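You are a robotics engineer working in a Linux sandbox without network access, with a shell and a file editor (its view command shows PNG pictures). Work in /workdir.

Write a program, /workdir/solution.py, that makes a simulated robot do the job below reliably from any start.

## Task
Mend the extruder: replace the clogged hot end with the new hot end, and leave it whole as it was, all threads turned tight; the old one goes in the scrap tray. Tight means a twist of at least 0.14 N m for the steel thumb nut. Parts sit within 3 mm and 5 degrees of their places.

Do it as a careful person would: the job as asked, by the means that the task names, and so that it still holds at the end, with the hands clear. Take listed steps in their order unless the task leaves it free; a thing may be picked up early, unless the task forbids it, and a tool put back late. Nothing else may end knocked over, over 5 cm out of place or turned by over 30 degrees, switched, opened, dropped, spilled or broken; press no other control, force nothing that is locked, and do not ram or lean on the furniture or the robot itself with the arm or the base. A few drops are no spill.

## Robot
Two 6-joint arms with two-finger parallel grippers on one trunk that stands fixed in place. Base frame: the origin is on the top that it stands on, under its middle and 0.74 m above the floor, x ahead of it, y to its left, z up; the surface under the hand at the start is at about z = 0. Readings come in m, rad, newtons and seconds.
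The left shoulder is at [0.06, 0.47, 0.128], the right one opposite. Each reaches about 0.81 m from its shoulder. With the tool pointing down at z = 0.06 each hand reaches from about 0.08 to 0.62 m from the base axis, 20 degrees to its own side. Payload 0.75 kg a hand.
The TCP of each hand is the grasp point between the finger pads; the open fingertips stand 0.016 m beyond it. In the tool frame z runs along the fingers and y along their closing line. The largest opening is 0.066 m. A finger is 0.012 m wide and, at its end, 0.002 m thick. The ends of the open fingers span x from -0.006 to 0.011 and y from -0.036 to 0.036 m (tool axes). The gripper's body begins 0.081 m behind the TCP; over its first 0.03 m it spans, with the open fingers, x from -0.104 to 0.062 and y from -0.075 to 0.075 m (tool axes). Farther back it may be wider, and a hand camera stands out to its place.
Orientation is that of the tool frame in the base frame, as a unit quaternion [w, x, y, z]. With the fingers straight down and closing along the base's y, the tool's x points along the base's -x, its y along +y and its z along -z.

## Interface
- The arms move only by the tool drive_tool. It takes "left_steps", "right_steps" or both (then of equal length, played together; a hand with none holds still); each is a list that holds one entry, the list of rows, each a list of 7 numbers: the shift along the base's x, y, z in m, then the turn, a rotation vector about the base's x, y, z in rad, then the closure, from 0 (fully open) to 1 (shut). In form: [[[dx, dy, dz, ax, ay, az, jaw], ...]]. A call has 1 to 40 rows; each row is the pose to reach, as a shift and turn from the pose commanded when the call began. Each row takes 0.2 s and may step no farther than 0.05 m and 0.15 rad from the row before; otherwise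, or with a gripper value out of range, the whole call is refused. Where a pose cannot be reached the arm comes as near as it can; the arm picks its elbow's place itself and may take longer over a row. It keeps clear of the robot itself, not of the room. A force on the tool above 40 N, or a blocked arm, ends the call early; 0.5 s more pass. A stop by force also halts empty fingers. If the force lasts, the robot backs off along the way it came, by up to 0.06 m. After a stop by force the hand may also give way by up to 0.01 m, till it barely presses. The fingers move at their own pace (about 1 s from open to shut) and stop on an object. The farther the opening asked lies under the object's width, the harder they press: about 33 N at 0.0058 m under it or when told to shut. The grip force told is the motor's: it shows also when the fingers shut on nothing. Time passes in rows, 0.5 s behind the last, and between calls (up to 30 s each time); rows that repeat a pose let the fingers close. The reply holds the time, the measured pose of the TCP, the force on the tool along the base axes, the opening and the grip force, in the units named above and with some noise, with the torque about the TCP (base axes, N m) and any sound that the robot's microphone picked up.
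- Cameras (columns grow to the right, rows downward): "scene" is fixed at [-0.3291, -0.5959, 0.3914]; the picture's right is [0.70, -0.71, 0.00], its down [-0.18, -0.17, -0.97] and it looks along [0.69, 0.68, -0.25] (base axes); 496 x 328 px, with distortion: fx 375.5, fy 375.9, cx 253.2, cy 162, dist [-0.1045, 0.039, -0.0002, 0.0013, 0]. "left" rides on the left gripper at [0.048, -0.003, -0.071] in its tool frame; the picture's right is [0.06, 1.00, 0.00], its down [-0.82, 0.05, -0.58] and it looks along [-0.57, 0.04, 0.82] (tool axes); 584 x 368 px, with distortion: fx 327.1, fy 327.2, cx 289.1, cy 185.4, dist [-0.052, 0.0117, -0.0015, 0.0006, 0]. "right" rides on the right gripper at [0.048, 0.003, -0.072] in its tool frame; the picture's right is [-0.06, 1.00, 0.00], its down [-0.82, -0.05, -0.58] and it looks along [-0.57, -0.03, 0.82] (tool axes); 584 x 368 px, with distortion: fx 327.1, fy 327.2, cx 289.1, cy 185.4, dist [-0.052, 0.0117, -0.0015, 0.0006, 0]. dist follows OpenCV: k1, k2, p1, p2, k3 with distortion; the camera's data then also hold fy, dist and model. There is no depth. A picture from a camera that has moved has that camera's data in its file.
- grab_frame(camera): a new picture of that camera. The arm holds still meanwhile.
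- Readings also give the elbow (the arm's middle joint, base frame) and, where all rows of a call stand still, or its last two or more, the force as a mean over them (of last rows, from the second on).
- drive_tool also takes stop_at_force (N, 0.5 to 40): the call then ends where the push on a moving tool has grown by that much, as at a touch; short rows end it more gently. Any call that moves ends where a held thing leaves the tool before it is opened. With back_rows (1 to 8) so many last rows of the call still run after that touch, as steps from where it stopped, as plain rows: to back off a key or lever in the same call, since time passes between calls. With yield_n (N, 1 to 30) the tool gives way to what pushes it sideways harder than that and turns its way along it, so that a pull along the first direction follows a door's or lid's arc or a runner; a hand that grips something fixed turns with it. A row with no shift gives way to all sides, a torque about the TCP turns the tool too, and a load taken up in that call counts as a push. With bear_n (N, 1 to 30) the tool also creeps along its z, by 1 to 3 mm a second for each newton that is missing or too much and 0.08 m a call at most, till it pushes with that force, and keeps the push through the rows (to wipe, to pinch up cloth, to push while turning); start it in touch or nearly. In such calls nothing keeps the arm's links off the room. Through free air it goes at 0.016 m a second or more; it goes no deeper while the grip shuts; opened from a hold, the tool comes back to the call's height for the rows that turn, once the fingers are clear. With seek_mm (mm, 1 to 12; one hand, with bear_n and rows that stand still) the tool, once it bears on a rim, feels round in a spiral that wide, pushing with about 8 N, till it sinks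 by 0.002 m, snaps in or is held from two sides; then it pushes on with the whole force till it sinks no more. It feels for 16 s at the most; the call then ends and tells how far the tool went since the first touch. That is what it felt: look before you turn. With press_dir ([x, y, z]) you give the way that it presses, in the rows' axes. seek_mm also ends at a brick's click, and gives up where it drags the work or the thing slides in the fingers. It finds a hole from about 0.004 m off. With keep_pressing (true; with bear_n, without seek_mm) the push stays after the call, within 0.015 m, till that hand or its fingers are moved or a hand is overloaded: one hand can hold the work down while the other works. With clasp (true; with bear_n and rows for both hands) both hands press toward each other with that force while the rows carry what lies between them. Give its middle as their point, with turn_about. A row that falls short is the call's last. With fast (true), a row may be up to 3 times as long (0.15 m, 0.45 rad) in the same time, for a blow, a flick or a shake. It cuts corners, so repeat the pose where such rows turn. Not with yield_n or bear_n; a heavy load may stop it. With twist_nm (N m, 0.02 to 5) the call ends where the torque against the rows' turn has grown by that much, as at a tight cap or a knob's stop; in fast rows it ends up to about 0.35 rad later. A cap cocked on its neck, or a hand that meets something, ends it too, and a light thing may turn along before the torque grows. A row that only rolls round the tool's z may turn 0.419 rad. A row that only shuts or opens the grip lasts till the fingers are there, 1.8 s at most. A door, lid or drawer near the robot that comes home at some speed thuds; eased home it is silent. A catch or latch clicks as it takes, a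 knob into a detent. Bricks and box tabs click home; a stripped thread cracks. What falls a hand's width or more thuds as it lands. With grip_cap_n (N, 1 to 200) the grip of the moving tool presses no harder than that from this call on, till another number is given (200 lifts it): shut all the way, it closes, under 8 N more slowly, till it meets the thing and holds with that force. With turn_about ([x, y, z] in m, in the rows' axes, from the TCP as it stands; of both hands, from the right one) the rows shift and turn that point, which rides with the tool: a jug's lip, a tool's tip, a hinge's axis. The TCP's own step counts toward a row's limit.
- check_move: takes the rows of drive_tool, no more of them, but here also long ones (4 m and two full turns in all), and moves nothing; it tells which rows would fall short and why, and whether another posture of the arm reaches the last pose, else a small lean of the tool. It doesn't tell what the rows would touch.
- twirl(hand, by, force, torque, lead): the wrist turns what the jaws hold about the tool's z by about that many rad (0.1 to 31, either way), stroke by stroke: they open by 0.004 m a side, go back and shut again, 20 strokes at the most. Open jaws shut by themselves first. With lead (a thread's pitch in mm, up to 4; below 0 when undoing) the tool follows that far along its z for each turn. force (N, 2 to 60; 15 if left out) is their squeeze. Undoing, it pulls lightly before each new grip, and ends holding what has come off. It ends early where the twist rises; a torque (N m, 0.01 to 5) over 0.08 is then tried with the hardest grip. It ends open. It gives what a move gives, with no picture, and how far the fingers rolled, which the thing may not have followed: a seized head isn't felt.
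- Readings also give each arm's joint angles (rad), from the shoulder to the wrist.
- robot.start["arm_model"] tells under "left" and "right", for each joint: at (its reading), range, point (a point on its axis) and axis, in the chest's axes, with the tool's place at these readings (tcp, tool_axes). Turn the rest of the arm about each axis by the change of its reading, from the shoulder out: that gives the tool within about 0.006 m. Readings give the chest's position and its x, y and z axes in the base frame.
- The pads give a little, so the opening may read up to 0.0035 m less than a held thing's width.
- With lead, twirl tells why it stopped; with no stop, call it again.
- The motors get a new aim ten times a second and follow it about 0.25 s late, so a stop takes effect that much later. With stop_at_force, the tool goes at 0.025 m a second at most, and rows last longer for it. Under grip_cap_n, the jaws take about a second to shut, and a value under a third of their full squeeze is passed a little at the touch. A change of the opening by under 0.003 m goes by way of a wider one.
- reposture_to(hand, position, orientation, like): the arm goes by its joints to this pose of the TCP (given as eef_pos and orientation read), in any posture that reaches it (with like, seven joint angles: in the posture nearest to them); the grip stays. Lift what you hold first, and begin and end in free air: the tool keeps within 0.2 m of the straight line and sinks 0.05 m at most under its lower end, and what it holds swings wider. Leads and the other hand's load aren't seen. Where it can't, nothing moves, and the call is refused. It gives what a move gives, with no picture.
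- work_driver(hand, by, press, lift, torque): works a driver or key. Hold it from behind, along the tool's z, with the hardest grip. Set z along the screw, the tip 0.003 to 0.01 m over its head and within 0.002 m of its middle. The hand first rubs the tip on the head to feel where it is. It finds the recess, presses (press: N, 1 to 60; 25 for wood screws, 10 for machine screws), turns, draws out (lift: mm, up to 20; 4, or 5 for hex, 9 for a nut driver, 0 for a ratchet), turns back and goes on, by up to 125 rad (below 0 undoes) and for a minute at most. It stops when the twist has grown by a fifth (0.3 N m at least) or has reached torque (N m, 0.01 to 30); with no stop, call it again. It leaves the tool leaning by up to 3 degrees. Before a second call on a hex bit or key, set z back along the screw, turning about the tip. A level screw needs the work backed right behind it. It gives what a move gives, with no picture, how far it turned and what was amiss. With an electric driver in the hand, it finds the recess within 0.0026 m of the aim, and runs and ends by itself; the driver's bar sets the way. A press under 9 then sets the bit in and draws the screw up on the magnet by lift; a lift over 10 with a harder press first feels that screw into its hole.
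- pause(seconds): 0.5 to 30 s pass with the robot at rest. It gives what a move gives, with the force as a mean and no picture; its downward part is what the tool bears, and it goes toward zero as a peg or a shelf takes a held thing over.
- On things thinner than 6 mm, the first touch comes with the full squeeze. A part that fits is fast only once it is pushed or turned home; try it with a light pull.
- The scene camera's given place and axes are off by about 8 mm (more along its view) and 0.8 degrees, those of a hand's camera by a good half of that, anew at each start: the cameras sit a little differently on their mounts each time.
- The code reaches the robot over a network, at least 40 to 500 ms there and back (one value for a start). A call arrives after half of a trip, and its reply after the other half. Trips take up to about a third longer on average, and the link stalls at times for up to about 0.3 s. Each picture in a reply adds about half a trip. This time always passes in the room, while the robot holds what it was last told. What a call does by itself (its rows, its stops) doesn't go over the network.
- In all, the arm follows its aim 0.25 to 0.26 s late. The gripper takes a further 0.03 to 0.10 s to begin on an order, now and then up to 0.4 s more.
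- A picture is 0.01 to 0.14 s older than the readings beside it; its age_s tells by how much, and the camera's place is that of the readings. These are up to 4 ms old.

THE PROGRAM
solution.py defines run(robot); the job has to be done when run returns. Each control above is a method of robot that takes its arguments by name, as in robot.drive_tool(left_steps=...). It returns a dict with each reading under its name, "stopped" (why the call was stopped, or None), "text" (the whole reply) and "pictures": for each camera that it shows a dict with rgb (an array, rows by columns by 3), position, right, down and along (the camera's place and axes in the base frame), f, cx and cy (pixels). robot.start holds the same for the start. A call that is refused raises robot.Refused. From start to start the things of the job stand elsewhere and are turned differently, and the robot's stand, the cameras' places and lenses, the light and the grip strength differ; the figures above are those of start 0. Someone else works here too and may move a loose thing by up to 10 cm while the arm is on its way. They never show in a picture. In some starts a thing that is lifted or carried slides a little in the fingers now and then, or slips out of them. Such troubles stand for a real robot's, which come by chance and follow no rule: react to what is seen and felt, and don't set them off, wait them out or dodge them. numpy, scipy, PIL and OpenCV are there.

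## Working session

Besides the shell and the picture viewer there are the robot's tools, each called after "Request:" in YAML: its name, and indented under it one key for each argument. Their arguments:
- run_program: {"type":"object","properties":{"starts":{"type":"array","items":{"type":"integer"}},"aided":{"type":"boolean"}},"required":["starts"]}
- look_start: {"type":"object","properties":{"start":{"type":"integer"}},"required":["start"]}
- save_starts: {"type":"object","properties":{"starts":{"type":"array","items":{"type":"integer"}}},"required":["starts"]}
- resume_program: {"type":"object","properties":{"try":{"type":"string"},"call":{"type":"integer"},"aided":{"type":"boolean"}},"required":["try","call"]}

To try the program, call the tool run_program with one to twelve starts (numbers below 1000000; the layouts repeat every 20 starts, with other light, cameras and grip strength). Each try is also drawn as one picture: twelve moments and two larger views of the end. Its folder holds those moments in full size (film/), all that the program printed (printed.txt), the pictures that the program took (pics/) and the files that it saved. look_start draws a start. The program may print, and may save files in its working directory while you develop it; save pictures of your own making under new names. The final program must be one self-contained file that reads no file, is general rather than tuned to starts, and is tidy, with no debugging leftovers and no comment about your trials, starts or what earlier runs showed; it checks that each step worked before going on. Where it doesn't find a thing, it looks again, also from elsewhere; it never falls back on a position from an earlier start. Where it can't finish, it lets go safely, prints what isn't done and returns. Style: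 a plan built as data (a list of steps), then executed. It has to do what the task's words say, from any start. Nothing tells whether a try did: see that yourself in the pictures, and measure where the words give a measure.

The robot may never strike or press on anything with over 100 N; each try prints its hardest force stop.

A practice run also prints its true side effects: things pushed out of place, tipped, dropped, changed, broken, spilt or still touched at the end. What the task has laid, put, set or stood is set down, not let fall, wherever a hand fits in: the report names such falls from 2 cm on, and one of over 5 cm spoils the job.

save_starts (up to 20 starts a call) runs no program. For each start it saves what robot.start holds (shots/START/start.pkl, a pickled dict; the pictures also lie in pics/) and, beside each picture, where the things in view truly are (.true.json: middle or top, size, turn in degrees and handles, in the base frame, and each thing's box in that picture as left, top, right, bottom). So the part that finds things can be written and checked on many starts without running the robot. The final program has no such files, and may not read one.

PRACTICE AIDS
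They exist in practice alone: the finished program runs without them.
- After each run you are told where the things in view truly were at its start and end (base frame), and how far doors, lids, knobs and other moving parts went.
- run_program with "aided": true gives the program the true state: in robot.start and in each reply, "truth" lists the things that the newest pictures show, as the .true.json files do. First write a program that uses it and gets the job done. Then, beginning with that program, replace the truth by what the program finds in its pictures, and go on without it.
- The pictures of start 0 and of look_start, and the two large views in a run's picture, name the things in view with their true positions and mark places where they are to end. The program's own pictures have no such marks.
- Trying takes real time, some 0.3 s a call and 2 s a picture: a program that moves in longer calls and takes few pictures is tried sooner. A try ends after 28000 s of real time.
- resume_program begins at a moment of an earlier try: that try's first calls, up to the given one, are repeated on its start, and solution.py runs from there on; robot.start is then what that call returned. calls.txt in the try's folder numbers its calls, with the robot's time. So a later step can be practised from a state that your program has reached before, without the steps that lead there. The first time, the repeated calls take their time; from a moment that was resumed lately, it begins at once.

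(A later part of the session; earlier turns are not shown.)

```bash
cd /workdir && cat src/d_vision.py
```

```text
# ---------------------------------------------------------------- seeing

COLOUR_SOFTNESS = np.array([0.2, 0.05, 0.06], np.float32)
BORDER = 14


def camera_pose(picture):
    return pose(picture["position"], square([picture["right"], picture["down"], picture["along"]]))


def blobs(mask, smallest, most=15):
    """The columns and rows of each patch in the mask, the largest first."""
    _, labels, stats, _ = cv2.connectedComponentsWithStats(mask.astype(np.uint8))
    order = [i for i in np.argsort(-stats[:, 4]) if i > 0 and stats[i, 4] >= smallest]
    return [np.argwhere(labels == i)[:, ::-1] for i in order[:most]]


class View:
    """A picture without distortion, and how well each pixel suits each material."""

    def __init__(self, picture):
        rgb = np.asarray(picture["rgb"])[:, :, :3]
        self.pose = camera_pose(picture)
        self.f = float(picture["f"])
        self.centre = np.array([picture["cx"], picture["cy"]], float) + BORDER
        self.size = np.array(rgb.shape[1::-1]) + 2 * BORDER
        lens = np.array([[self.f, 0, picture["cx"]], [0, picture.get("fy", self.f), picture["cy"]], [0, 0, 1]])
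        ideal = np.array([[self.f, 0, self.centre[0]], [0, self.f, self.centre[1]], [0, 0, 1]])
        mx, my = cv2.initUndistortRectifyMap(lens, np.array(picture.get("dist", np.zeros(5)), float), None, ideal,
                                             tuple(int(n) for n in self.size), cv2.CV_32FC1)
        self.valid = (mx > 1) & (my > 1) & (mx < rgb.shape[1] - 2) & (my < rgb.shape[0] - 2)
        self.rgb = cv2.remap(rgb.astype(np.float32), mx, my, cv2.INTER_CUBIC, borderMode=cv2.BORDER_REPLICATE)
        logs = np.log(np.maximum(cv2.GaussianBlur(self.rgb, (0, 0), 0.8), 0) + 8)
        tint = np.dstack([logs.mean(2), logs[..., 0] - logs[..., 1], logs[..., 2] - logs[..., 1]])
        green = (tint[..., 1] < -0.06) & (tint[..., 2] < -0.04) & (tint[..., 0] > 4) & self.valid
        self.tint = tint - (np.median(tint[green], 0) if green.sum() > 500 else np.float32(TABLE_TINT))
        self.suits = np.ones((HIDDEN + 1,) + self.valid.shape, np.float32)
        for material, (low, high) in COLOURS.items():
            excess = np.maximum(np.maximum(np.float32(low) - self.tint, self.tint - np.float32(high)), 0)
            self.suits[material] = np.exp(-0.5 * ((excess / COLOUR_SOFTNESS) ** 2).sum(2))
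        pit = cv2.morphologyEx(tint[..., 0], cv2.MORPH_BLACKHAT, cv2.getStructuringElement(cv2.MORPH_ELLIPSE, (21, 21)))
        self.suits[BORE] = np.clip(pit / 0.15 - 0.5, 0, 1)

    def project(self, points):
        p = carry(inverse(self.pose), points)
        return self.f * p[..., :2] / np.maximum(p[..., 2:], 0.004) + self.centre

    def rays(self, pixels):
        flat = (np.asarray(pixels, float) - self.centre) / self.f
        return np.concatenate([flat, np.ones_like(flat[..., :1])], -1) @ self.pose[:3, :3].T

    def on_level(self, pixels, height):
        rays, eye = self.rays(pixels), self.pose[:3, 3]
        return eye + rays * (height - eye[2]) / np.minimum(rays[..., 2:], -0.02)

    def lookup(self, pixels):
        """Whole-number columns and rows of pixels, and whether they lie in the picture."""
        x, y = np.moveaxis(np.clip(np.rint(pixels), 0, self.size - 1).astype(int), -1, 0)
        return x, y, self.valid[y, x]

    def shows(self, points, material):
        """How well the picture suits the material at these points, and whether they lie in it."""
        x, y, seen = self.lookup(self.project(points))
        suits = cv2.erode(self.suits[material], np.ones((3, 3), np.uint8))
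        return suits[y, x], seen & (carry(inverse(self.pose), points)[..., 2] > 0.02)

    def in_sight(self, points, bodies):
        """Which of the points lie in the picture, and not behind the bodies."""
        pixels, depth = self.project(points), carry(inverse(self.pose), points)[:, 2]
        return self.lookup(pixels)[2] & (depth > 0.02) & (self.cast(pixels, bodies)[0] > depth - 3 * MM)

    def cast(self, pixels, bodies):
        """Depth and material of what the bodies, (solids, pose) pairs, show at these pixels."""
        depth, material = np.full(len(pixels), np.inf), np.full(len(pixels), ANY)
        rays = self.rays(pixels)
        for solids, T in bodies:
            eye, local = carry(inverse(T), self.pose[:3, 3]), rays @ T[:3, :3]
            for solid in solids:
                corners = carry(T, solid.corners)
                near = np.arange(len(pixels))
                if carry(inverse(self.pose), corners)[:, 2].min() > 0.004:
                    box = self.project(corners)
                    near = near[((pixels >= box.min(0)) & (pixels <= box.max(0))).all(1)]
                d, m = solid.entry(eye, local[near])
                first = d < depth[near]
                depth[near[first]], material[near[first]] = d[first], m[first]
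        return depth, material


class Outline:
    """Points along the visible edges of some bodies, with the material expected on each side."""

    def __init__(self, view, bodies, others=(), spacing=3.0):
        points, along, source = [], [], []
        for b, (solids, T) in enumerate(bodies):
            eye = carry(inverse(T), view.pose[:3, 3])
            for s, solid in enumerate(solids):
                front = (solid.normals @ eye > solid.offsets)[solid.edge_faces]
                kinds = solid.material[solid.edge_faces]
                shown = np.flatnonzero((front[:, 0] != front[:, 1]) | front.all(1) & (kinds[:, 0] != kinds[:, 1]))
                ends = carry(T, solid.corners[solid.edges[shown]])
                drawn = view.project(ends)
                length = np.minimum(np.linalg.norm(drawn[:, 1] - drawn[:, 0], axis=1), 900)
                reach = np.cumsum(length)
                marks = np.arange(spacing / 2, length.sum(), spacing)
                edge = np.minimum(np.searchsorted(reach, marks), len(reach) - 1)
                part = 1 - (reach[edge] - marks) / length[edge]
                points.append(ends[edge, 0] + part[:, None] * (ends[edge, 1] - ends[edge, 0]))
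                along.append(ends[edge, 1] - ends[edge, 0])
                source.append(np.c_[np.full(len(edge), b), np.full(len(edge), s), shown[edge], part])
        points, along, source = np.vstack(points), np.vstack(along), np.vstack(source)
        depth = carry(inverse(view.pose), points)[:, 2]
        pixels = view.project(points)
        keep = (depth > 0.015) & view.lookup(pixels)[2]
        points, along, source, depth, pixels = (a[keep] for a in (points, along, source, depth, pixels))
        step = view.project(points + along * 0.01) - pixels
        normals = np.c_[step[:, 1], -step[:, 0]] / np.maximum(np.linalg.norm(step, axis=1), 1e-9)[:, None]
        probes = (pixels + np.array([-0.3, 0.3, -2.2, 2.2])[:, None, None] * normals).reshape(-1, 2)
        hit, kind = (a.reshape(4, -1) for a in view.cast(probes, list(bodies) + list(others)))
        keep = ((hit[:2].min(0) > depth - 1.5 * MM) & (np.abs(hit[:2] - depth).min(0) < 4 * MM)
                & (kind[0] != kind[1]) & (kind[:2] == kind[2:]).all(0) & (kind != HIDDEN).all(0))
        self.points, self.normals, self.sides, self.source = points[keep], normals[keep], kind[2:, keep], source[keep]

    def thinned(self, count):
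        thin, every = copy(self), max(1, len(self.points) // count)
        thin.points, thin.normals, thin.sides = self.points[::every], self.normals[::every], self.sides[:, ::every]
        return thin

    def agreement(self, view, pixels, offset=2.0):
        """How well the colours on both sides of the points suit, for pixels of shape (..., points, 2)."""
        x, y, seen = zip(*(view.lookup(pixels + sign * offset * self.normals) for sign in (-1, 1)))
        score = 1.0
        for here, there in ((0, 1), (1, 0)):
            own = view.suits[self.sides[here], y[here], x[here]]
            unlike = 1 - 0.75 * view.suits[self.sides[there], y[here], x[here]]
            score = score * np.where(self.sides[here] == ANY, unlike, own) * seen[here]
        return score

    def match(self, view, reach):
        """For each point, the likeliest edge in the picture within reach along its normal, and a weight."""
        pixels = view.project(self.points)
        steps = np.arange(-reach - 2, reach + 2.01, 0.5)
        line = pixels + steps[:, None, None] * self.normals
        tangent = self.normals[:, ::-1] * [-1, 1]
        colour = 0
        for slide in (-1.0, 0.0, 1.0):
            at = (line + slide * tangent).astype(np.float32)
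            colour = colour + cv2.remap(view.rgb, at[..., 0], at[..., 1], cv2.INTER_LINEAR) / 3
        slope = np.linalg.norm(colour[4:] - colour[:-4], axis=2)
        steps, line = steps[2:-2], line[2:-2]
        peak = np.zeros(slope.shape, bool)
        peak[1:-1] = (slope[1:-1] >= slope[:-2]) & (slope[1:-1] > slope[2:])
        strength = np.clip((slope - 6) / (slope + 20), 0, 1)
        score = peak * strength * (0.02 + self.agreement(view, line))
        best = np.clip((score * np.exp(-0.5 * (steps[:, None] / reach) ** 2)).argmax(0), 1, len(steps) - 2)
        column = np.arange(len(pixels))
        before, top, behind = (slope[best + i, column] for i in (-1, 0, 1))
        fine = np.clip(0.25 * (before - behind) / np.minimum(before - 2 * top + behind, -1e-6), -0.5, 0.5)
        found = pixels + (steps[best] + fine)[:, None] * self.normals
        return found, np.clip(score[best, column] * 2, 0, 1)


class Fit:
    """The motion that brings bodies onto their edges in the pictures, and how well they then match."""

    def __init__(self, twist, centre, covariance, share=0.0, count=0):
        self.twist, self.centre, self.covariance = twist, centre, covariance
        self.motion, self.share, self.count = nudge(twist, centre), share, count


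def slide_into_place(view, outline, centre, deviation):
    """Coarse search: breeds twists, within the deviation, till the colours beside the edges suit best."""
    outline = outline.thinned(160)
    arms = outline.points - centre

    def drawn(twists):
        return view.project(outline.points + twists[:, None, :3] + np.cross(twists[:, None, 3:], arms))

    gain = np.linalg.norm(drawn(np.eye(6) * 1e-4) - drawn(np.zeros((1, 6))), axis=2).mean(1) / 1e-4
    random = np.random.default_rng(0)
    kept = np.zeros((1, 6))
    twists = random.normal(size=(1500, 6)) * deviation * 1.2
    for offset in np.geomspace(np.clip((gain * deviation).max() / 2, 3, 9), 2.5, 5):
        twists = np.vstack([kept, twists])
        pixels = drawn(twists)
        score = (outline.agreement(view, pixels, offset) + outline.agreement(view, pixels, 2.5)).mean(1)
        kept = twists[np.argsort(-score * np.exp(-0.01 * ((twists / deviation) ** 2).sum(1)))[:20]]
        twists = np.repeat(kept, 20, 0) + random.normal(size=(400, 6)) * np.minimum(0.5 * offset / gain, 0.4 * deviation)
    return kept[0]


def fit_edges(views, bodies, centre, deviation, coarse=True, reaches=(8, 5, 3, 2, 2)):
    """Moves the bodies as one, by about the given deviation at most, till their edges match the views.

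    views holds (view, bodies that hide them) pairs.
    """
    twist = np.zeros(6)

    def outlines():
        motion = nudge(twist, centre)
        placed = [(solids, motion @ T) for solids, T in bodies]
        drawn = [(view, Outline(view, placed, others)) for view, others in views]
        return [(view, outline) for view, outline in drawn if len(outline.points) >= 8]

    drawn = outlines()
    if coarse and drawn:
        twist = slide_into_place(*drawn[0], centre, deviation)
        drawn = outlines()
    for reach in reaches:
        if not drawn:
            return Fit(np.zeros(6), centre, np.diag(deviation ** 2))
        start = nudge(twist, centre)
        matches = [outline.match(view, reach) for view, outline in drawn]
        for scale in (reach / 2, reach / 3, max(reach / 5, 0.5)):
            motion = nudge(twist, centre) @ inverse(start)
            rows, errors, weights = [], [], []
            for (view, outline), (found, weight) in zip(drawn, matches):
                points = carry(motion, outline.points)
                local = carry(inverse(view.pose), points)
                n = outline.normals
                pull = np.c_[n, -(n * local[:, :2]).sum(1) / local[:, 2]] * view.f / local[:, 2:] @ view.pose[:3, :3].T
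                rows.append(np.c_[pull, np.cross(points - centre - twist[:3], pull)])
                errors.append(((found - view.project(points)) * n).sum(1))
                weights.append(weight)
            rows, errors, weights = np.vstack(rows), np.hstack(errors), np.hstack(weights)
            trust = weights / (1 + (errors / scale) ** 2) ** 2 / (2.5 * scale) ** 2
            information = (rows.T * trust) @ rows + np.diag(deviation ** -2.0)
            twist = twist + np.linalg.solve(information, (rows.T * trust) @ errors - twist / deviation ** 2)
        drawn = outlines()
    good = (np.abs(errors) < 1.0) & (weights > 0.2)
    return Fit(twist, centre, np.linalg.inv(information), float(good.mean()), int(good.sum()))
```

```bash
cd /workdir && cat src/e_arm.py
```

```text
# ---------------------------------------------------------------- the arms

JOINTS = [0, 1, 3, 4, 5, 6]
PLAY = np.array([3.0, 12.5, 6.5, 2.5, 3.5, 2.5]) * 1e-3    # how far a joint trails its command, in rad
FINE = [1, 3, 4, 5]
FRICTION = np.array([24.0, 24.0, 11.0])                    # force readings beyond these, in N, mean a contact
FULL_OPENING = 66 * MM
DOWN = np.diag([-1.0, 1.0, -1.0])


class Trouble(Exception):
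    """A step didn't work."""


def screws(axes, points, centre):
    """How the centre shifts and turns, in columns, with a turn about each of these lines."""
    return np.vstack([np.cross(axes, centre - points).T, axes.T])


class Chain:
    """The kinematics of an arm, in the base frame. The last joint counts as turning about the tool's z."""

    def __init__(self, model, chest):
        self.tool = chest @ pose(model["tcp"], square(model["tool_axes"]))
        self.points = carry(chest, np.array(model["point"])[JOINTS])
        axes = np.array([chest[:3, :3] @ unit(model["axis"][j]) for j in JOINTS])
        self.signs = np.r_[np.ones(5), np.sign(axes[5] @ self.tool[:3, 2])]
        self.axes, self.start = axes * self.signs[:, None], np.array(model["at"])[JOINTS] * self.signs
        self.limits = np.sort(np.array(model["range"])[JOINTS] * self.signs[:, None])

    def forward(self, q):
        """The tool's pose, and a point on and the direction of each joint's axis."""
        R, t, points, axes = np.eye(3), np.zeros(3), np.empty((6, 3)), np.empty((6, 3))
        for i in range(6):
            points[i], axes[i] = R @ self.points[i] + t, R @ self.axes[i]
            R = R @ rot(self.axes[i] * (q[i] - self.start[i]))
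            t = points[i] - R @ self.points[i]
        return pose(t, R) @ self.tool, points, axes

    def solve(self, T, q):
        """The joint angles next to q that give this pose, or None."""
        for _ in range(30):
            now, points, axes = self.forward(q)
            error = between(now, T)
            if np.abs(error).max() < 1e-5:
                return q
            J = screws(axes, points, now[:3, 3])
            step = np.linalg.solve(J.T @ J + 1e-6 * np.eye(6), J.T @ error)
            q = q + step / max(1.0, np.abs(step).max() / 0.5)
        return None

    def posture(self, T):
        """The joint angles for this pose with the elbow up and the wrist bent down, or None."""
        wrist = carry(T, [0, 0, -norm(self.tool[:3, 3] - self.points[4])])
        swing = wrap(heading(wrist - self.points[1]) - heading(self.points[4] - self.points[1]))
        q = np.array([self.start[0] + swing * self.axes[0, 2], 0.0, 1.4, 0.0, 1.4, 0.0])
        now, _, axes = self.forward(q)
        q[5] = between(now, T)[3:] @ axes[5]
        q = self.solve(T, q)
        if q is not None and wrap(q[4]) < 0:
            q = np.r_[q[:3], q[3] + np.pi, -q[4], q[5] + np.pi]
        return None if q is None else wrap(q)

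    def ease(self, q):
        """Positive where the joints are clear of their stops, the elbow is bent and the wrist is not straight."""
        return min(np.minimum(q - self.limits[:, 0], self.limits[:, 1] - q).min() - 0.04, q[2] - 0.35, q[4] - 0.3)


class Calibration:
    """How each arm, its camera and its fingers differ from the readings, and where the base is beside the stand.

    The stand's frame is the frame of the whole job: x across it, y along it, z up from the table.
    A sighting compares a camera's pose, as a picture shows it, with camera(centre), which gives
    that pose as the state has it and how it shifts and turns about the centre with each part of the state.
    """

    def __init__(self):
        arm = np.r_[np.array([1.5, 1.5, 1.5, 3, 3, 3]) * DEG, spread(4.5, 0.45), np.full(3, MM)]
        self.prior = np.diag(np.r_[arm, arm, 3.0, 3.0, 3.0] ** -2)
        self.state, self.covariance, self.sightings = np.zeros(len(self.prior)), np.linalg.inv(self.prior), []

    def base(self):
        x, y, yaw = self.state[-3:]
        return pose([x, y, 0], rot(yaw * UP))

    def doubt(self, camera, centre):
        rates = camera(centre)[1]
        return np.sqrt(np.diag(rates @ self.covariance @ rates.T))

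    def learn(self, camera, shown, fit, floor):
        self.sightings.append((camera, shown, fit.centre, np.linalg.inv(fit.covariance + np.diag(floor ** 2))))
        for _ in range(12):
            information, pull = self.prior.copy(), -self.prior @ self.state
            for camera, shown, centre, weight in self.sightings:
                expected, rates = camera(centre)
                motion = shown @ inverse(expected)
                error = np.r_[carry(motion, centre) - centre, rotvec(motion[:3, :3])]
                trust = rates.T @ weight / np.sqrt(1 + error @ weight @ error / 8)
                information, pull = information + trust @ rates, pull + trust @ error
            self.covariance = np.linalg.inv(information)
            self.state = self.state + self.covariance @ pull
            if pull @ self.covariance @ pull < 0.05:
                break


class Hand:
    """An arm with its gripper and camera. Joint angles are as read; poses are true ones, in the stand's frame."""

    def __init__(self, robot, side, calibration):
        start = robot.start
        self.robot, self.side, self.calibration = robot, side, calibration
        own = np.arange(15) + 15 * (side == "right")
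        self.of_joints, self.of_mount, self.of_fingers = own[:6], own[6:12], own[12:]    # its share of the calibration
        self.outward = 1 if side == "left" else -1
        self.chain = Chain(start["arm_model"][side], pose(start["chest position"], square(start["chest axes"])))
        self.given_mount = inverse(self.chain.tool) @ camera_pose(start["pictures"][side])
        self.q, self.closure, self.load, self.parked = self.chain.start, 0.0, None, False
        self.blank = View(start["pictures"][side])
        self.read(start)
        commanded = self.chain.tool.copy()
        if norm(rotvec(commanded[:3, :3] @ DOWN)) < 3 * DEG:
            commanded[:3, :3] = DOWN
        self.aim, self.sag = self.q, self.chain.solve(commanded, self.q) - self.q

    def finger_offset(self):
        return self.calibration.state[self.of_fingers]

    def axes(self, q):
        """The tool's pose, and a point on and the direction of each joint's axis."""
        base = self.calibration.base()
        tool, points, axes = self.chain.forward(q + self.calibration.state[self.of_joints])
        return base @ tool @ pose(self.finger_offset()), carry(base, points), axes @ base[:3, :3].T

    def tool(self, q=None):
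        return self.axes(self.q if q is None else q)[0]

    def skeleton(self, q):
        """Where the shoulder, the elbow and the wrist are."""
        return self.axes(q)[1][[1, 2, 4]]

    def mount(self):
        return moved(self.given_mount, self.calibration.state[self.of_mount])

    def camera_on_tool(self, tool, centre):
        """The camera, in the sense of Calibration, on a tool of known pose."""
        eye, rates = tool @ self.mount(), np.zeros((6, len(self.calibration.state)))
        rates[:3, self.of_mount[:3]] = tool[:3, :3]
        rates[:, self.of_mount[3:]] = screws(tool[:3, :3].T, eye[:3, 3], centre)
        return eye, rates

    def camera_on_arm(self, q, centre):
        """The camera, in the sense of Calibration, at these joint angles."""
        tool, points, axes = self.axes(q)
        eye, rates = self.camera_on_tool(tool, centre)
        rates[:3, self.of_fingers] = tool[:3, :3]
        rates[:, self.of_joints] = screws(axes, points, centre)
        rates[:, -3:] = np.c_[np.eye(6, 2), screws(UP[None], self.calibration.base()[:3, 3], centre)]
        return eye, rates

    def joints(self, T, near=None, least=0.0):
        """The readings at which the tool has the pose T, or None where that is not within easy reach."""
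        offsets = self.calibration.state[self.of_joints]
        T = inverse(self.calibration.base()) @ T @ pose(-self.finger_offset())
        q = self.chain.posture(T) if near is None else self.chain.solve(T, near + offsets)
        return q - offsets if q is not None and self.chain.ease(q - offsets) > least else None

    def line(self, T, start=None, step=8 * MM):
        """Joint angles along the straight way to the pose T, or None."""
        path = [self.q if start is None else start]
        origin, least = self.tool(path[0]), min(self.chain.ease(path[0]), 0.0) - 0.03
        way = between(origin, T)
        for part in np.linspace(0, 1, 2 + int(max(norm(way[:3]) / step, norm(way[3:]) / 0.12)))[1:]:
            path.append(self.joints(moved(origin, way * part), path[-1], least))
            if path[-1] is None:
                return None
        return path[1:]

    def read(self, reply):
        w, x, y, z = reply[self.side + "_orientation"]
        T = pose(reply[self.side + "_eef_pos"], Rotation.from_quat([x, y, z, w]).as_matrix())
        rough = np.array(reply[self.side + "_joint angles"])[JOINTS] * self.chain.signs
        q = self.chain.solve(T, rough)
        self.q, self.opening = rough if q is None else q, reply[self.side + "_gripper_width"]
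        self.force = np.array(reply[self.side + "_force"])
        return reply

    def send(self, aims, closure=None, **options):
        """Commands these joint angles, one set to a row; tells whether all were run or an option stopped them."""
        self.closure, self.parked = self.closure if closure is None else closure, False
        for first in range(0, len(aims), 40):
            origin = self.chain.forward(self.aim + self.sag)[0]
            rows = [[*map(float, between(origin, self.chain.forward(aim + self.sag)[0])), self.closure]
                    for aim in aims[first:first + 40]]
            reply = self.read(self.robot.drive_tool(**{self.side + "_steps": [rows]}, **options))
            stop = reply["stopped"] or ("out of reach" if "out of reach" in reply["text"] else "")
            self.aim = self.q - self.sag if stop else aims[first + len(rows) - 1]
            if stop and "torque" not in stop:
                raise Trouble("the " + self.side + " arm stopped: " + stop)
            if self.load and self.opening < self.load.grip.width - 5 * MM:
                part = self.let_go()
                part.found = False
                raise Trouble("the " + part.name + " slipped out of the fingers")
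            if stop:
                return False
        return True

    def let_go(self):
        """Notes that the part in the hand stays where it is now."""
        part, self.load = self.load, None
        part.pose, part.holder = self.tool() @ part.pose, None
        return part

    def follow(self, path, free=True):
        """Moves through the joint angles of the path, with each joint led by its play.

        In free air the command then stands in the middle of the play, wherever the arm has got to.
        """
        aims, side, last = [], np.zeros(6), self.q if free else self.aim
        for q in path:
            moving = np.abs(q - last) > 0.0006
            side, last = np.where(moving, np.sign(q - last), side), np.where(moving, q, last)
            aims.append(q + side * PLAY)
        self.send(self.in_steps([self.aim] + aims) + [aims[-1]] * 2 + [path[-1]])
        if free:
            if norm(self.force / FRICTION) > 1 and norm(between(self.tool(), self.tool(self.aim))[:3]) > 2 * MM:
                self.relax()
                raise Trouble("the " + self.side + " hand met something")
            self.aim, self.sag = self.q, self.sag + self.aim - self.q

    def straight(self, T, free=True):
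        path = self.line(T)
        if path is None:
            raise Trouble("the " + self.side + " arm cannot move straight there")
        self.follow(path, free)

    def creep(self, T, slack=5 * MM, step=8 * MM):
        """Goes straight to T in short moves till the tool is held up; gives the distance that is left."""
        path, way = self.line(T, step=step), unit(T[:3, 3] - self.tool()[:3, 3])
        if path is None:
            raise Trouble("the " + self.side + " arm cannot move straight there")
        for q in path:
            self.follow([q], free=False)
            #DEV note('   creep', mmdeg(between(self.tool(), self.tool(self.aim))))
            if between(self.tool(), self.tool(self.aim))[:3] @ way > slack or norm(self.force / FRICTION) > 1:
                break
        return between(self.tool(), T)[:3] @ way

    def in_steps(self, aims):
        """The same way, with more rows where one would be too long."""
        poses, rows = [self.chain.forward(q)[0] for q in aims], []
        for a, b, A, B in zip(aims, aims[1:], poses, poses[1:]):
            way = between(A, B)
            n = 1 + int(max(norm(way[:3]) / 0.035, norm(way[3:]) / 0.125, np.abs(b - a).max() / 0.16))
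            rows += [a + (b - a) * k / n for k in range(1, n + 1)]
        return rows

    def rates(self, point):
        """How a point that rides on the tool shifts and turns with each joint."""
        tool, points, axes = self.axes(self.q)
        return screws(axes, points, carry(tool, point))

    def settle(self, T, point=(0, 0, 0), within=0.4 * MM, tries=10):
        """Corrects the pose in free air, and gives the error that is left at this point of the tool.

        The last millimetres are left to the shoulder and the wrist, while friction holds the other joints still.
        """
        point, scale, sag = np.asarray(point, float), np.array([1, 1, 0.4, 0, 0, 0.05]), self.sag
        for attempt in range(tries + 1):
            error = between(self.tool() @ pose(point), T @ pose(point))
            #DEV note('   settle', mmdeg(error))
            upright = norm(error[3:5]) < (0.7 + 0.15 * attempt) * DEG
            if upright and norm(error * scale) < within or attempt == tries:
                return error
            rates, step = self.rates(point)[:, FINE] * scale[:, None], np.zeros(6)
            step[FINE] = np.linalg.solve(rates.T @ rates + 1e-4 * np.eye(4), rates.T @ (error * scale))
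            step[FINE] *= np.linalg.norm(rates, axis=0) * np.abs(step[FINE]) > 0.45 * within
            try:
                if norm(error[:3]) > 3 * MM or not upright or np.abs(step).max() > 1.5 * DEG:
                    self.straight(T)
                else:
                    self.follow([self.q + 0.8 * step])
            except Trouble:
                self.aim, self.sag = self.aim + self.sag - sag, sag
                raise

    def spin(self, angle, point, rise=0.0, step=0.38, **options):
        """Rolls the tool about its z through a point of it; anticlockwise, seen from the wrist, if positive."""
        start, aims = self.chain.forward(self.aim + self.sag)[0], [self.aim]
        for part in np.linspace(0, 1, 2 + int(abs(angle) / step))[1:]:
            T = start @ nudge(np.array([0, 0, -rise, 0, 0, -angle]) * part, point + self.finger_offset())
            aims.append(self.chain.solve(T, aims[-1] + self.sag) - self.sag)
        return self.send(aims[1:], **options)

    def lean(self, rise):
        """Commands the tool up or down by the shoulder alone; gives how far it stays behind."""
        step, height = np.zeros(6), self.tool()[2, 3] + rise
        step[1] = rise / self.rates(np.zeros(3))[2, 1]
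        aim = np.where(step == 0, self.aim, self.q + step + np.sign(step) * PLAY)
        self.send(self.in_steps([self.aim, (self.aim + aim) / 2, aim, aim]))
        return (height - self.tool()[2, 3]) * np.sign(rise)

    def relax(self):
        """Takes the push off whatever the tool touches."""
        self.send(self.in_steps([self.aim, self.q]))

    def set_opening(self, opening):
        closure = float(np.clip(1 - opening / FULL_OPENING, 0, 1))
        if closure != self.closure:
            self.send([self.aim] * 2, closure)

    def look(self):
        view = View(self.robot.grab_frame(camera=self.side)["pictures"][self.side])
        q = self.chain.solve(view.pose @ inverse(self.given_mount), self.q)
        view.hand, view.q, view.opening = self, self.q if q is None else q, self.opening
        return self.place(view)

    def imagine(self, q):
        """A view with the camera's place at these joint angles, to tell what it could show."""
        view = copy(self.blank)
        view.hand, view.q, view.opening = self, q, self.opening if self.load else FULL_OPENING
        return self.place(view)

    def place(self, view):
        """Gives the view the pose that the calibration now says."""
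        view.tool = self.tool(view.q)
        view.pose = view.tool @ self.mount()
        return view
```

```bash
cd /workdir && cat src/f_scene.py
```

```text
# ---------------------------------------------------------------- the things on the table

PAD = np.array([2.5, 0.0, 14.0]) * MM          # where the finger pads meet a part, in the tool's frame
DEEP_PAD = np.array([3.4, 0.0, 11.0]) * MM
STAND_MIDDLE = 90 * MM * UP
TURNS = [place_mm(0, 0, 0, yaw) for yaw in range(0, 360, 15)]
CELL = 5 * MM                                  # the table is mapped in cells, 0.6 m to each side of the stand
CELLS = np.moveaxis(np.mgrid[-120:121, -120:121, 0:1][..., 0], 0, -1) * CELL
LYING = place_mm(0, 0, 0, pitch=-82.5)         # a hot end that rests on its collar and its heater


class Grip:
    """A way to hold a part; pose is the tool's, in the part's frame."""

    def __init__(self, point, width, opening, yaw=0, tilt=0, roll=0, pad=PAD, cost=0.0):
        self.pose = place_mm(*point, yaw, tilt) @ pose(axes=DOWN) @ place_mm(0, 0, 0, roll) @ pose(-pad)
        self.width, self.opening, self.cost = width * MM, opening * MM, cost


class Thing:
    """A thing on the table. Its pose is in the stand's frame or, while it is held, in the tool's."""

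    def __init__(self, name, solids, T=None, rests=(np.eye(4),)):
        self.name, self.solids, self.pose, self.found, self.holder = name, solids, T, T is not None, None
        self.points = cloud(solids, 4 * MM)
        self.box = np.array([self.points.min(0), self.points.max(0)])
        self.middle = self.box.mean(0)
        self.rests = [shifted(rest, -carry(rest, self.points)[:, 2].min() * UP) for rest in rests]

    def where(self):
        return self.pose if self.holder is None else self.holder.tool() @ self.pose

    def centre(self):
        return carry(self.where(), self.middle)

    def gap(self, points, reach=0.1):
        """About how far each point is from the thing, up to the reach."""
        local = carry(inverse(self.where()), points)
        near = np.maximum(self.box[0] - local, local - self.box[1]).max(1) < reach
        gaps = np.full(len(points), np.inf)
        if near.any():
            gaps[near] = np.min([solid.gap(local[near]) for solid in self.solids], 0)
        return np.minimum(gaps, reach)


class Part(Thing):
    """A part of the extruder. It is free of its seat once it has risen by the given height."""

    def __init__(self, name, solids, seat, rise, grips, round_=False, in_hand=None, **rest):
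        super().__init__(name, solids, **rest)
        self.in_hand = in_hand or solids
        self.seat, self.rise, self.grips, self.round = seat, rise * MM, grips, round_
        self.grip, self.twist = None, 0.0

    def turned(self, T):
        """The poses that look the same as T and that it may be gripped in."""
        return [T @ turn for turn in TURNS] if self.round else [T]

    def off_seat(self):
        """Shift and turn from the seat to the part; the turn of a round one about its axis doesn't count."""
        T = self.where()
        return np.r_[T[:3, 3] - self.seat[:3, 3], np.cross(UP, T[:3, 2])] if self.round else between(self.seat, T)

    def near_seat(self):
        return norm(self.off_seat()[:2]) < 6 * MM and -6 * MM < self.off_seat()[2] < self.rise


def nut(name, stud):
    return Part(name, NUT, place_mm(*stud, 98), STUD_TOP - 98, [Grip((0, 0, 4), 18.5, 32)], True)


def hot_end_part(name, solids, in_hand=None):
    grips = [Grip((0, 0, 14.5), 11, 21, tilt=tilt, pad=DEEP_PAD, cost=abs(tilt - 60) / 10) for tilt in (65, 57, 49)]
    return Part(name, solids, place_mm(*SOCKET, 80), 59.5, grips, True, in_hand, rests=[LYING])


def seen_as(material, views):
    """The cells of the table where any of the views shows this material."""
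    return np.any([(suits > 0.6) & seen for suits, seen in (view.shows(CELLS, material) for view in views)], 0)


class Scene:
    """What is known of the hands and of the things around them."""

    def __init__(self, robot):
        self.robot, self.calibration = robot, Calibration()
        self.hands = [Hand(robot, side, self.calibration) for side in ("right", "left")]
        self.parts = {part.name: part for part in (
            nut("right nut", STUDS[0]), nut("left nut", STUDS[1]),
            Part("motor unit", MOTOR, place_mm(0, 0, 92), STUD_TOP - 92,
                 [Grip((10, 0, 27), 34, 50, yaw) for yaw in (0, 180)]),
            Part("clamp plate", PLATE, place_mm(-2, 0, 80), STUD_TOP - 80,
                 [Grip((0, 0, 5), 53.5, 66, yaw) for yaw in (90, 270)]),
            hot_end_part("clogged hot end", OLD_HOT_END), hot_end_part("new hot end", NEW_HOT_END, SHADED_HOT_END))}
        self.stand, self.rack, self.tray = Thing("stand", STAND), Thing("rack", RACK), Thing("tray", TRAY)
        self.own = [Thing("trunk", TRUNK), Thing("foot of an arm", ARM_FOOT), Thing("foot of an arm", ARM_FOOT)]
        self.things = [self.stand, self.rack, self.tray, *self.parts.values(), *self.own]
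        self.untouched, self.room = True, None

    def bodies(self, view, but=()):
        """The known bodies that this view may show."""
        bodies = [(fingers(view.opening, margin=1.5), view.tool)]
        for thing in self.things:
            if thing.found and thing not in but:
                bodies.append((thing.solids, view.tool @ thing.pose if thing.holder is view.hand else thing.where()))
        return bodies

    # Sightings that tell where the hand truly is

    def sight_fingers(self, view):
        """Learns from the fingers' edges how the camera sits on the hand; tells whether they were found."""
        camera, centre = partial(view.hand.camera_on_tool, view.tool), view.tool[:3, 3]
        doubt = self.calibration.doubt(camera, centre)
        fit = fit_edges([(view, [])], [(fingers(view.opening, FINGER), view.tool)], centre, doubt + spread(1, 0.2),
                        doubt[:3].max() > MM)
        #DEV note('fingers', view.hand.side, mmdeg(fit.twist), round(fit.share, 2), fit.count)
        found = fit.share > 0.7 and fit.count > 200
        if found:
            self.calibration.learn(camera, inverse(fit.motion) @ view.pose, fit, spread(0.3, 0.2))
            view.hand.place(view)
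        return found

    def stand_fit(self, view, T, deviation):
        """Fits the stand near the pose T, together with the parts on it as long as none has been touched."""
        bodies = [(STAND, T)] + [(part.solids, T @ part.seat) for part in self.built()]
        others = self.bodies(view, [self.stand] + self.built())
        return fit_edges([(view, others)], bodies, carry(T, STAND_MIDDLE), deviation, deviation[:2].max() > 2.5 * MM)

    def built(self):
        return [part for part in self.parts.values() if self.untouched and part.name != "new hot end"]

    def sight_stand(self, view, guess=None):
        """Learns from the stand's edges where the camera truly was; tells whether they were found."""
        camera = partial(view.hand.camera_on_arm, view.q)
        if guess is None:
            guess, deviation = np.eye(4), 2 * self.calibration.doubt(camera, STAND_MIDDLE) + spread(1.5, 0.7)
        else:
            deviation = spread(2, 1)
        view.pose, view.tool = inverse(guess) @ view.pose, inverse(guess) @ view.tool
        fit = self.stand_fit(view, np.eye(4), deviation)
        #DEV note('stand', view.hand.side, mmdeg(fit.twist), 'sd', mmdeg(np.sqrt(np.diag(fit.covariance))), round(fit.share, 2), fit.count)
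        found = fit.share > 0.55 and fit.count > 70
        if found:
            self.calibration.learn(camera, inverse(fit.motion) @ view.pose, fit, spread(0.15, 0.08))
        view.hand.place(view)
        return found

    def spot_extruder(self, view):
        """The stand's pose as this view has it, found from the blue knob on the motor unit, or None."""
        knob = carry(self.parts["motor unit"].seat, np.array(KNOB) * MM)
        best, found = 0, None
        for pixels in blobs((view.suits[BLUE] > 0.5) & view.valid, 12):
            at = view.on_level(pixels.mean(0), knob[2])
            width = np.sqrt(len(pixels)) * norm(at - view.pose[:3, 3]) / view.f
            if not 4 * MM < width < 13 * MM:
                continue
            for turn in np.array([0, 25, -25]) * DEG:
                T = pose(at - rot(turn * UP) @ knob, rot(turn * UP))
                fit = self.stand_fit(view, T, spread([3, 3, 12], [4, 4, 6]))
                #DEV note('  knob', at.round(3), round(width / MM, 1), turn, mmdeg(fit.twist), round(fit.share, 2), fit.count)
                if fit.share > 0.55 and fit.count > max(best, 120):
                    best, found = fit.count, fit.motion @ T
                    break
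        return found

    # Finding things

    def take_frame(self, T):
        """Makes the frame of the stand, which stands at T, the frame of the job."""
        base = inverse(T) @ self.calibration.base()
        self.calibration.state[-3:] = [base[0, 3], base[1, 3], heading(base[:3, 0])]
        self.stand.pose, self.stand.found = np.eye(4), True
        for part in self.built():
            part.pose, part.found = part.seat, True
        self.place_robot()

    def place_robot(self):
        """Puts the trunk and the feet of the arms where the calibration now has them."""
        for thing, place in zip(self.own, [np.zeros(3)] + [hand.chain.points[0] * [1, 1, 0] for hand in self.hands]):
            thing.pose, thing.found = self.calibration.base() @ pose(place), True

    def map_table(self, views):
        """Notes how far the bare table reaches round each cell."""
        bare = cv2.morphologyEx(seen_as(TABLE, views).astype(np.uint8), cv2.MORPH_OPEN, np.ones((3, 3), np.uint8))
        self.room = cv2.distanceTransform(bare, cv2.DIST_L2, 5) * CELL

    def spot_leaflet(self, views):
        """Finds the leaflet's foot, the longest straight line where paper begins behind the stand."""
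        bare = self.room > 0
        rim = CELLS[seen_as(WHITE, views) & ~bare & np.roll(bare, 2, 0)]
        best = 40
        for yaw in range(-35, 36):
            T = place_mm(0, 0, 0, yaw)
            depth, along, _ = carry(inverse(T), rim).T
            for front in np.arange(0.04, 0.33, 3 * MM):
                near = (np.abs(depth - front - CELL) < CELL) & (rim[:, 0] < 0.36)
                if near.sum() > best:
                    best, foot = near.sum(), T @ pose([front, np.median(along[near]), 0])
        if best > 40:
            along = np.arange(-LEAFLET_WIDTH, LEAFLET_WIDTH, 5.0)
            free = along[self.room_at(carry(foot, np.outer(along, [0, MM, 0]) + [0.02, 0, 0])) > 1.5 * CELL]
            ends = [max(free[free < 0], default=along[0]), min(free[free > 0], default=along[-1])]
            self.things.append(Thing("leaflet", leaflet(ends), foot))
            #DEV note('leaflet', best, show(inverse(self.calibration.base()) @ foot @ place_mm(LEAFLET_DEPTH / 2, np.mean(ends), 0)), np.diff(ends))

    def blind_spots(self):
        """Patches of the table, the nearest first, that neither were seen bare nor have a known thing on them."""
        cells = CELLS.reshape(-1, 3) + 2 * MM * UP
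        clear = np.min([thing.gap(cells, reach=0.02) for thing in self.things if thing.found and not thing.holder], 0)
        unknown = (clear.reshape(self.room.shape) > CELL) & (self.room == 0)
        unknown = cv2.morphologyEx(unknown.astype(np.uint8), cv2.MORPH_OPEN, np.ones((2, 2), np.uint8))
        patches = [CELLS[patch[:, 1], patch[:, 0]] for patch in blobs(unknown, 8, 40) if len(patch) < 900]
        return sorted(patches, key=lambda patch: norm(patch.mean(0)))

    def room_at(self, points):
        index = np.clip(np.rint(points[:, :2] / CELL).astype(int) + len(CELLS) // 2, 0, len(CELLS) - 1)
        return self.room[index[:, 0], index[:, 1]]

    def strangers(self, view, but):
        """The patches of this view that the known things don't explain, each with the height of what is under it."""
        y, x = np.mgrid[0:view.size[1]:2, 0:view.size[0]:2]
        pixels = np.c_[x.ravel(), y.ravel()]
        depth, material = view.cast(pixels, self.bodies(view, but) + [(TABLE_TOP, np.eye(4))])
        heights = (view.pose[2, 3] + view.rays(pixels)[:, 2] * np.minimum(depth, 2.0)).reshape(x.shape)
        odd = (view.suits[material.reshape(x.shape), y, x] < 0.25) & view.valid[y, x]
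        odd = cv2.morphologyEx(odd.astype(np.uint8), cv2.MORPH_OPEN, np.ones((3, 3), np.uint8))
        odd = cv2.morphologyEx(odd, cv2.MORPH_CLOSE, np.ones((3, 3), np.uint8))
        return [(patch * 2, np.median(heights[patch[:, 1], patch[:, 0]])) for patch in blobs(odd, 25)]

    def likeness(self, view, thing, T, others):
        """How well the colours in the view suit the thing at this pose, and how much of it is in sight."""
        pixels = view.project(carry(T, thing.points[::1 + len(thing.points) // 250]))
        depth, material = view.cast(pixels, [(thing.in_hand if thing.holder else thing.solids, T)])
        x, y, seen = view.lookup(pixels)
        hit = np.isfinite(depth) & (material != HIDDEN)
        seen = seen & hit & (view.cast(pixels, others)[0] > depth - 3 * MM)
        suits = np.where(material == ANY, 1 - view.suits[TABLE, y, x], view.suits[material, y, x])
        heater = suits[seen & (material == HEATER)]
        if seen.sum() <= 10 or thing.holder and len(heater) > 8 and heater.mean() < 0.3:
            return 0.0, 0.0
        return suits[seen].mean(), seen.sum() / hit.sum()

    def match(self, view, thing, T, deviation):
        """How many edge points show the thing near T (0 if it isn't there), and its pose.

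        For a held part the deviation is about the pads, along the tool's axes.
        """
        frame, solids, centre = np.eye(4), thing.solids, carry(T, thing.middle)
        if thing.holder:
            frame, solids, centre = inverse(view.tool), thing.in_hand, PAD
        local, others = copy(view), self.bodies(view, [thing])
        local.pose = frame @ view.pose
        fit = fit_edges([(local, [(body, frame @ B) for body, B in others])], [(solids, frame @ T)], centre, deviation)
        T = inverse(frame) @ fit.motion @ frame @ T
        alike = self.likeness(view, thing, T, others)[0]
        #DEV note('match', thing.name, getattr(view, 'n', ''), mmdeg(fit.twist), 'sd', mmdeg(np.sqrt(np.diag(fit.covariance))), 'share %.2f' % fit.share, fit.count, 'alike %.2f' % alike)
        return fit.count * (fit.share > 0.45 and fit.count >= 20 and alike > (0.45 if thing.holder else 0.6)), T

    def search(self, views, thing):
        """Looks for the thing anywhere in these views; tells whether it was found."""
        guesses, size = [], np.sqrt(np.prod(np.sort(thing.box[1] - thing.box[0])[1:]))
        materials = np.unique(np.hstack([solid.material for solid in thing.solids]))
        length = thing.box[1] - thing.box[0]
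        anchors = [thing.middle + part * length * UP for part in ((0, 0.2, -0.2) if length.argmax() == 2 else (0,))]
        for view in views:
            others = self.bodies(view, [thing])
            for pixels, level in self.strangers(view, [thing]):
                middle = pixels.mean(0)
                away = norm(view.on_level(middle, level + thing.middle[2]) - view.pose[:3, 3])
                colours = view.suits[materials[materials < ANY]][:, pixels[:, 1], pixels[:, 0]].max(0).mean()
                if away > 0.5 or colours < 0.3 or not 0.4 < 2 * np.sqrt(len(pixels)) * away / view.f / size < 1.6:
                    continue
                tried = []
                for T, anchor in ((turn @ rest, anchor) for rest in thing.rests for turn in TURNS for anchor in anchors):
                    centre = carry(T, anchor)
                    T = shifted(T, view.on_level(middle, level + centre[2]) - centre)
                    alike, shown = self.likeness(view, thing, T, others)
                    tried.append((alike * np.sqrt(shown) - 0.4 * away, view, T))
                guesses += sorted(tried, key=lambda guess: -guess[0])[:2]
        for score, view, T in sorted((guess for guess in guesses if guess[0] > 0.25), key=lambda guess: -guess[0])[:8]:
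            #DEV note('guess', thing.name, view.n, round(score, 2), show(T))
            count, T = self.match(view, thing, T, spread([size * 80 + 3, size * 80 + 3, 3], [3, 3, 9]))
            if count:
                thing.pose, thing.found = T, True
                return True
        return False
```

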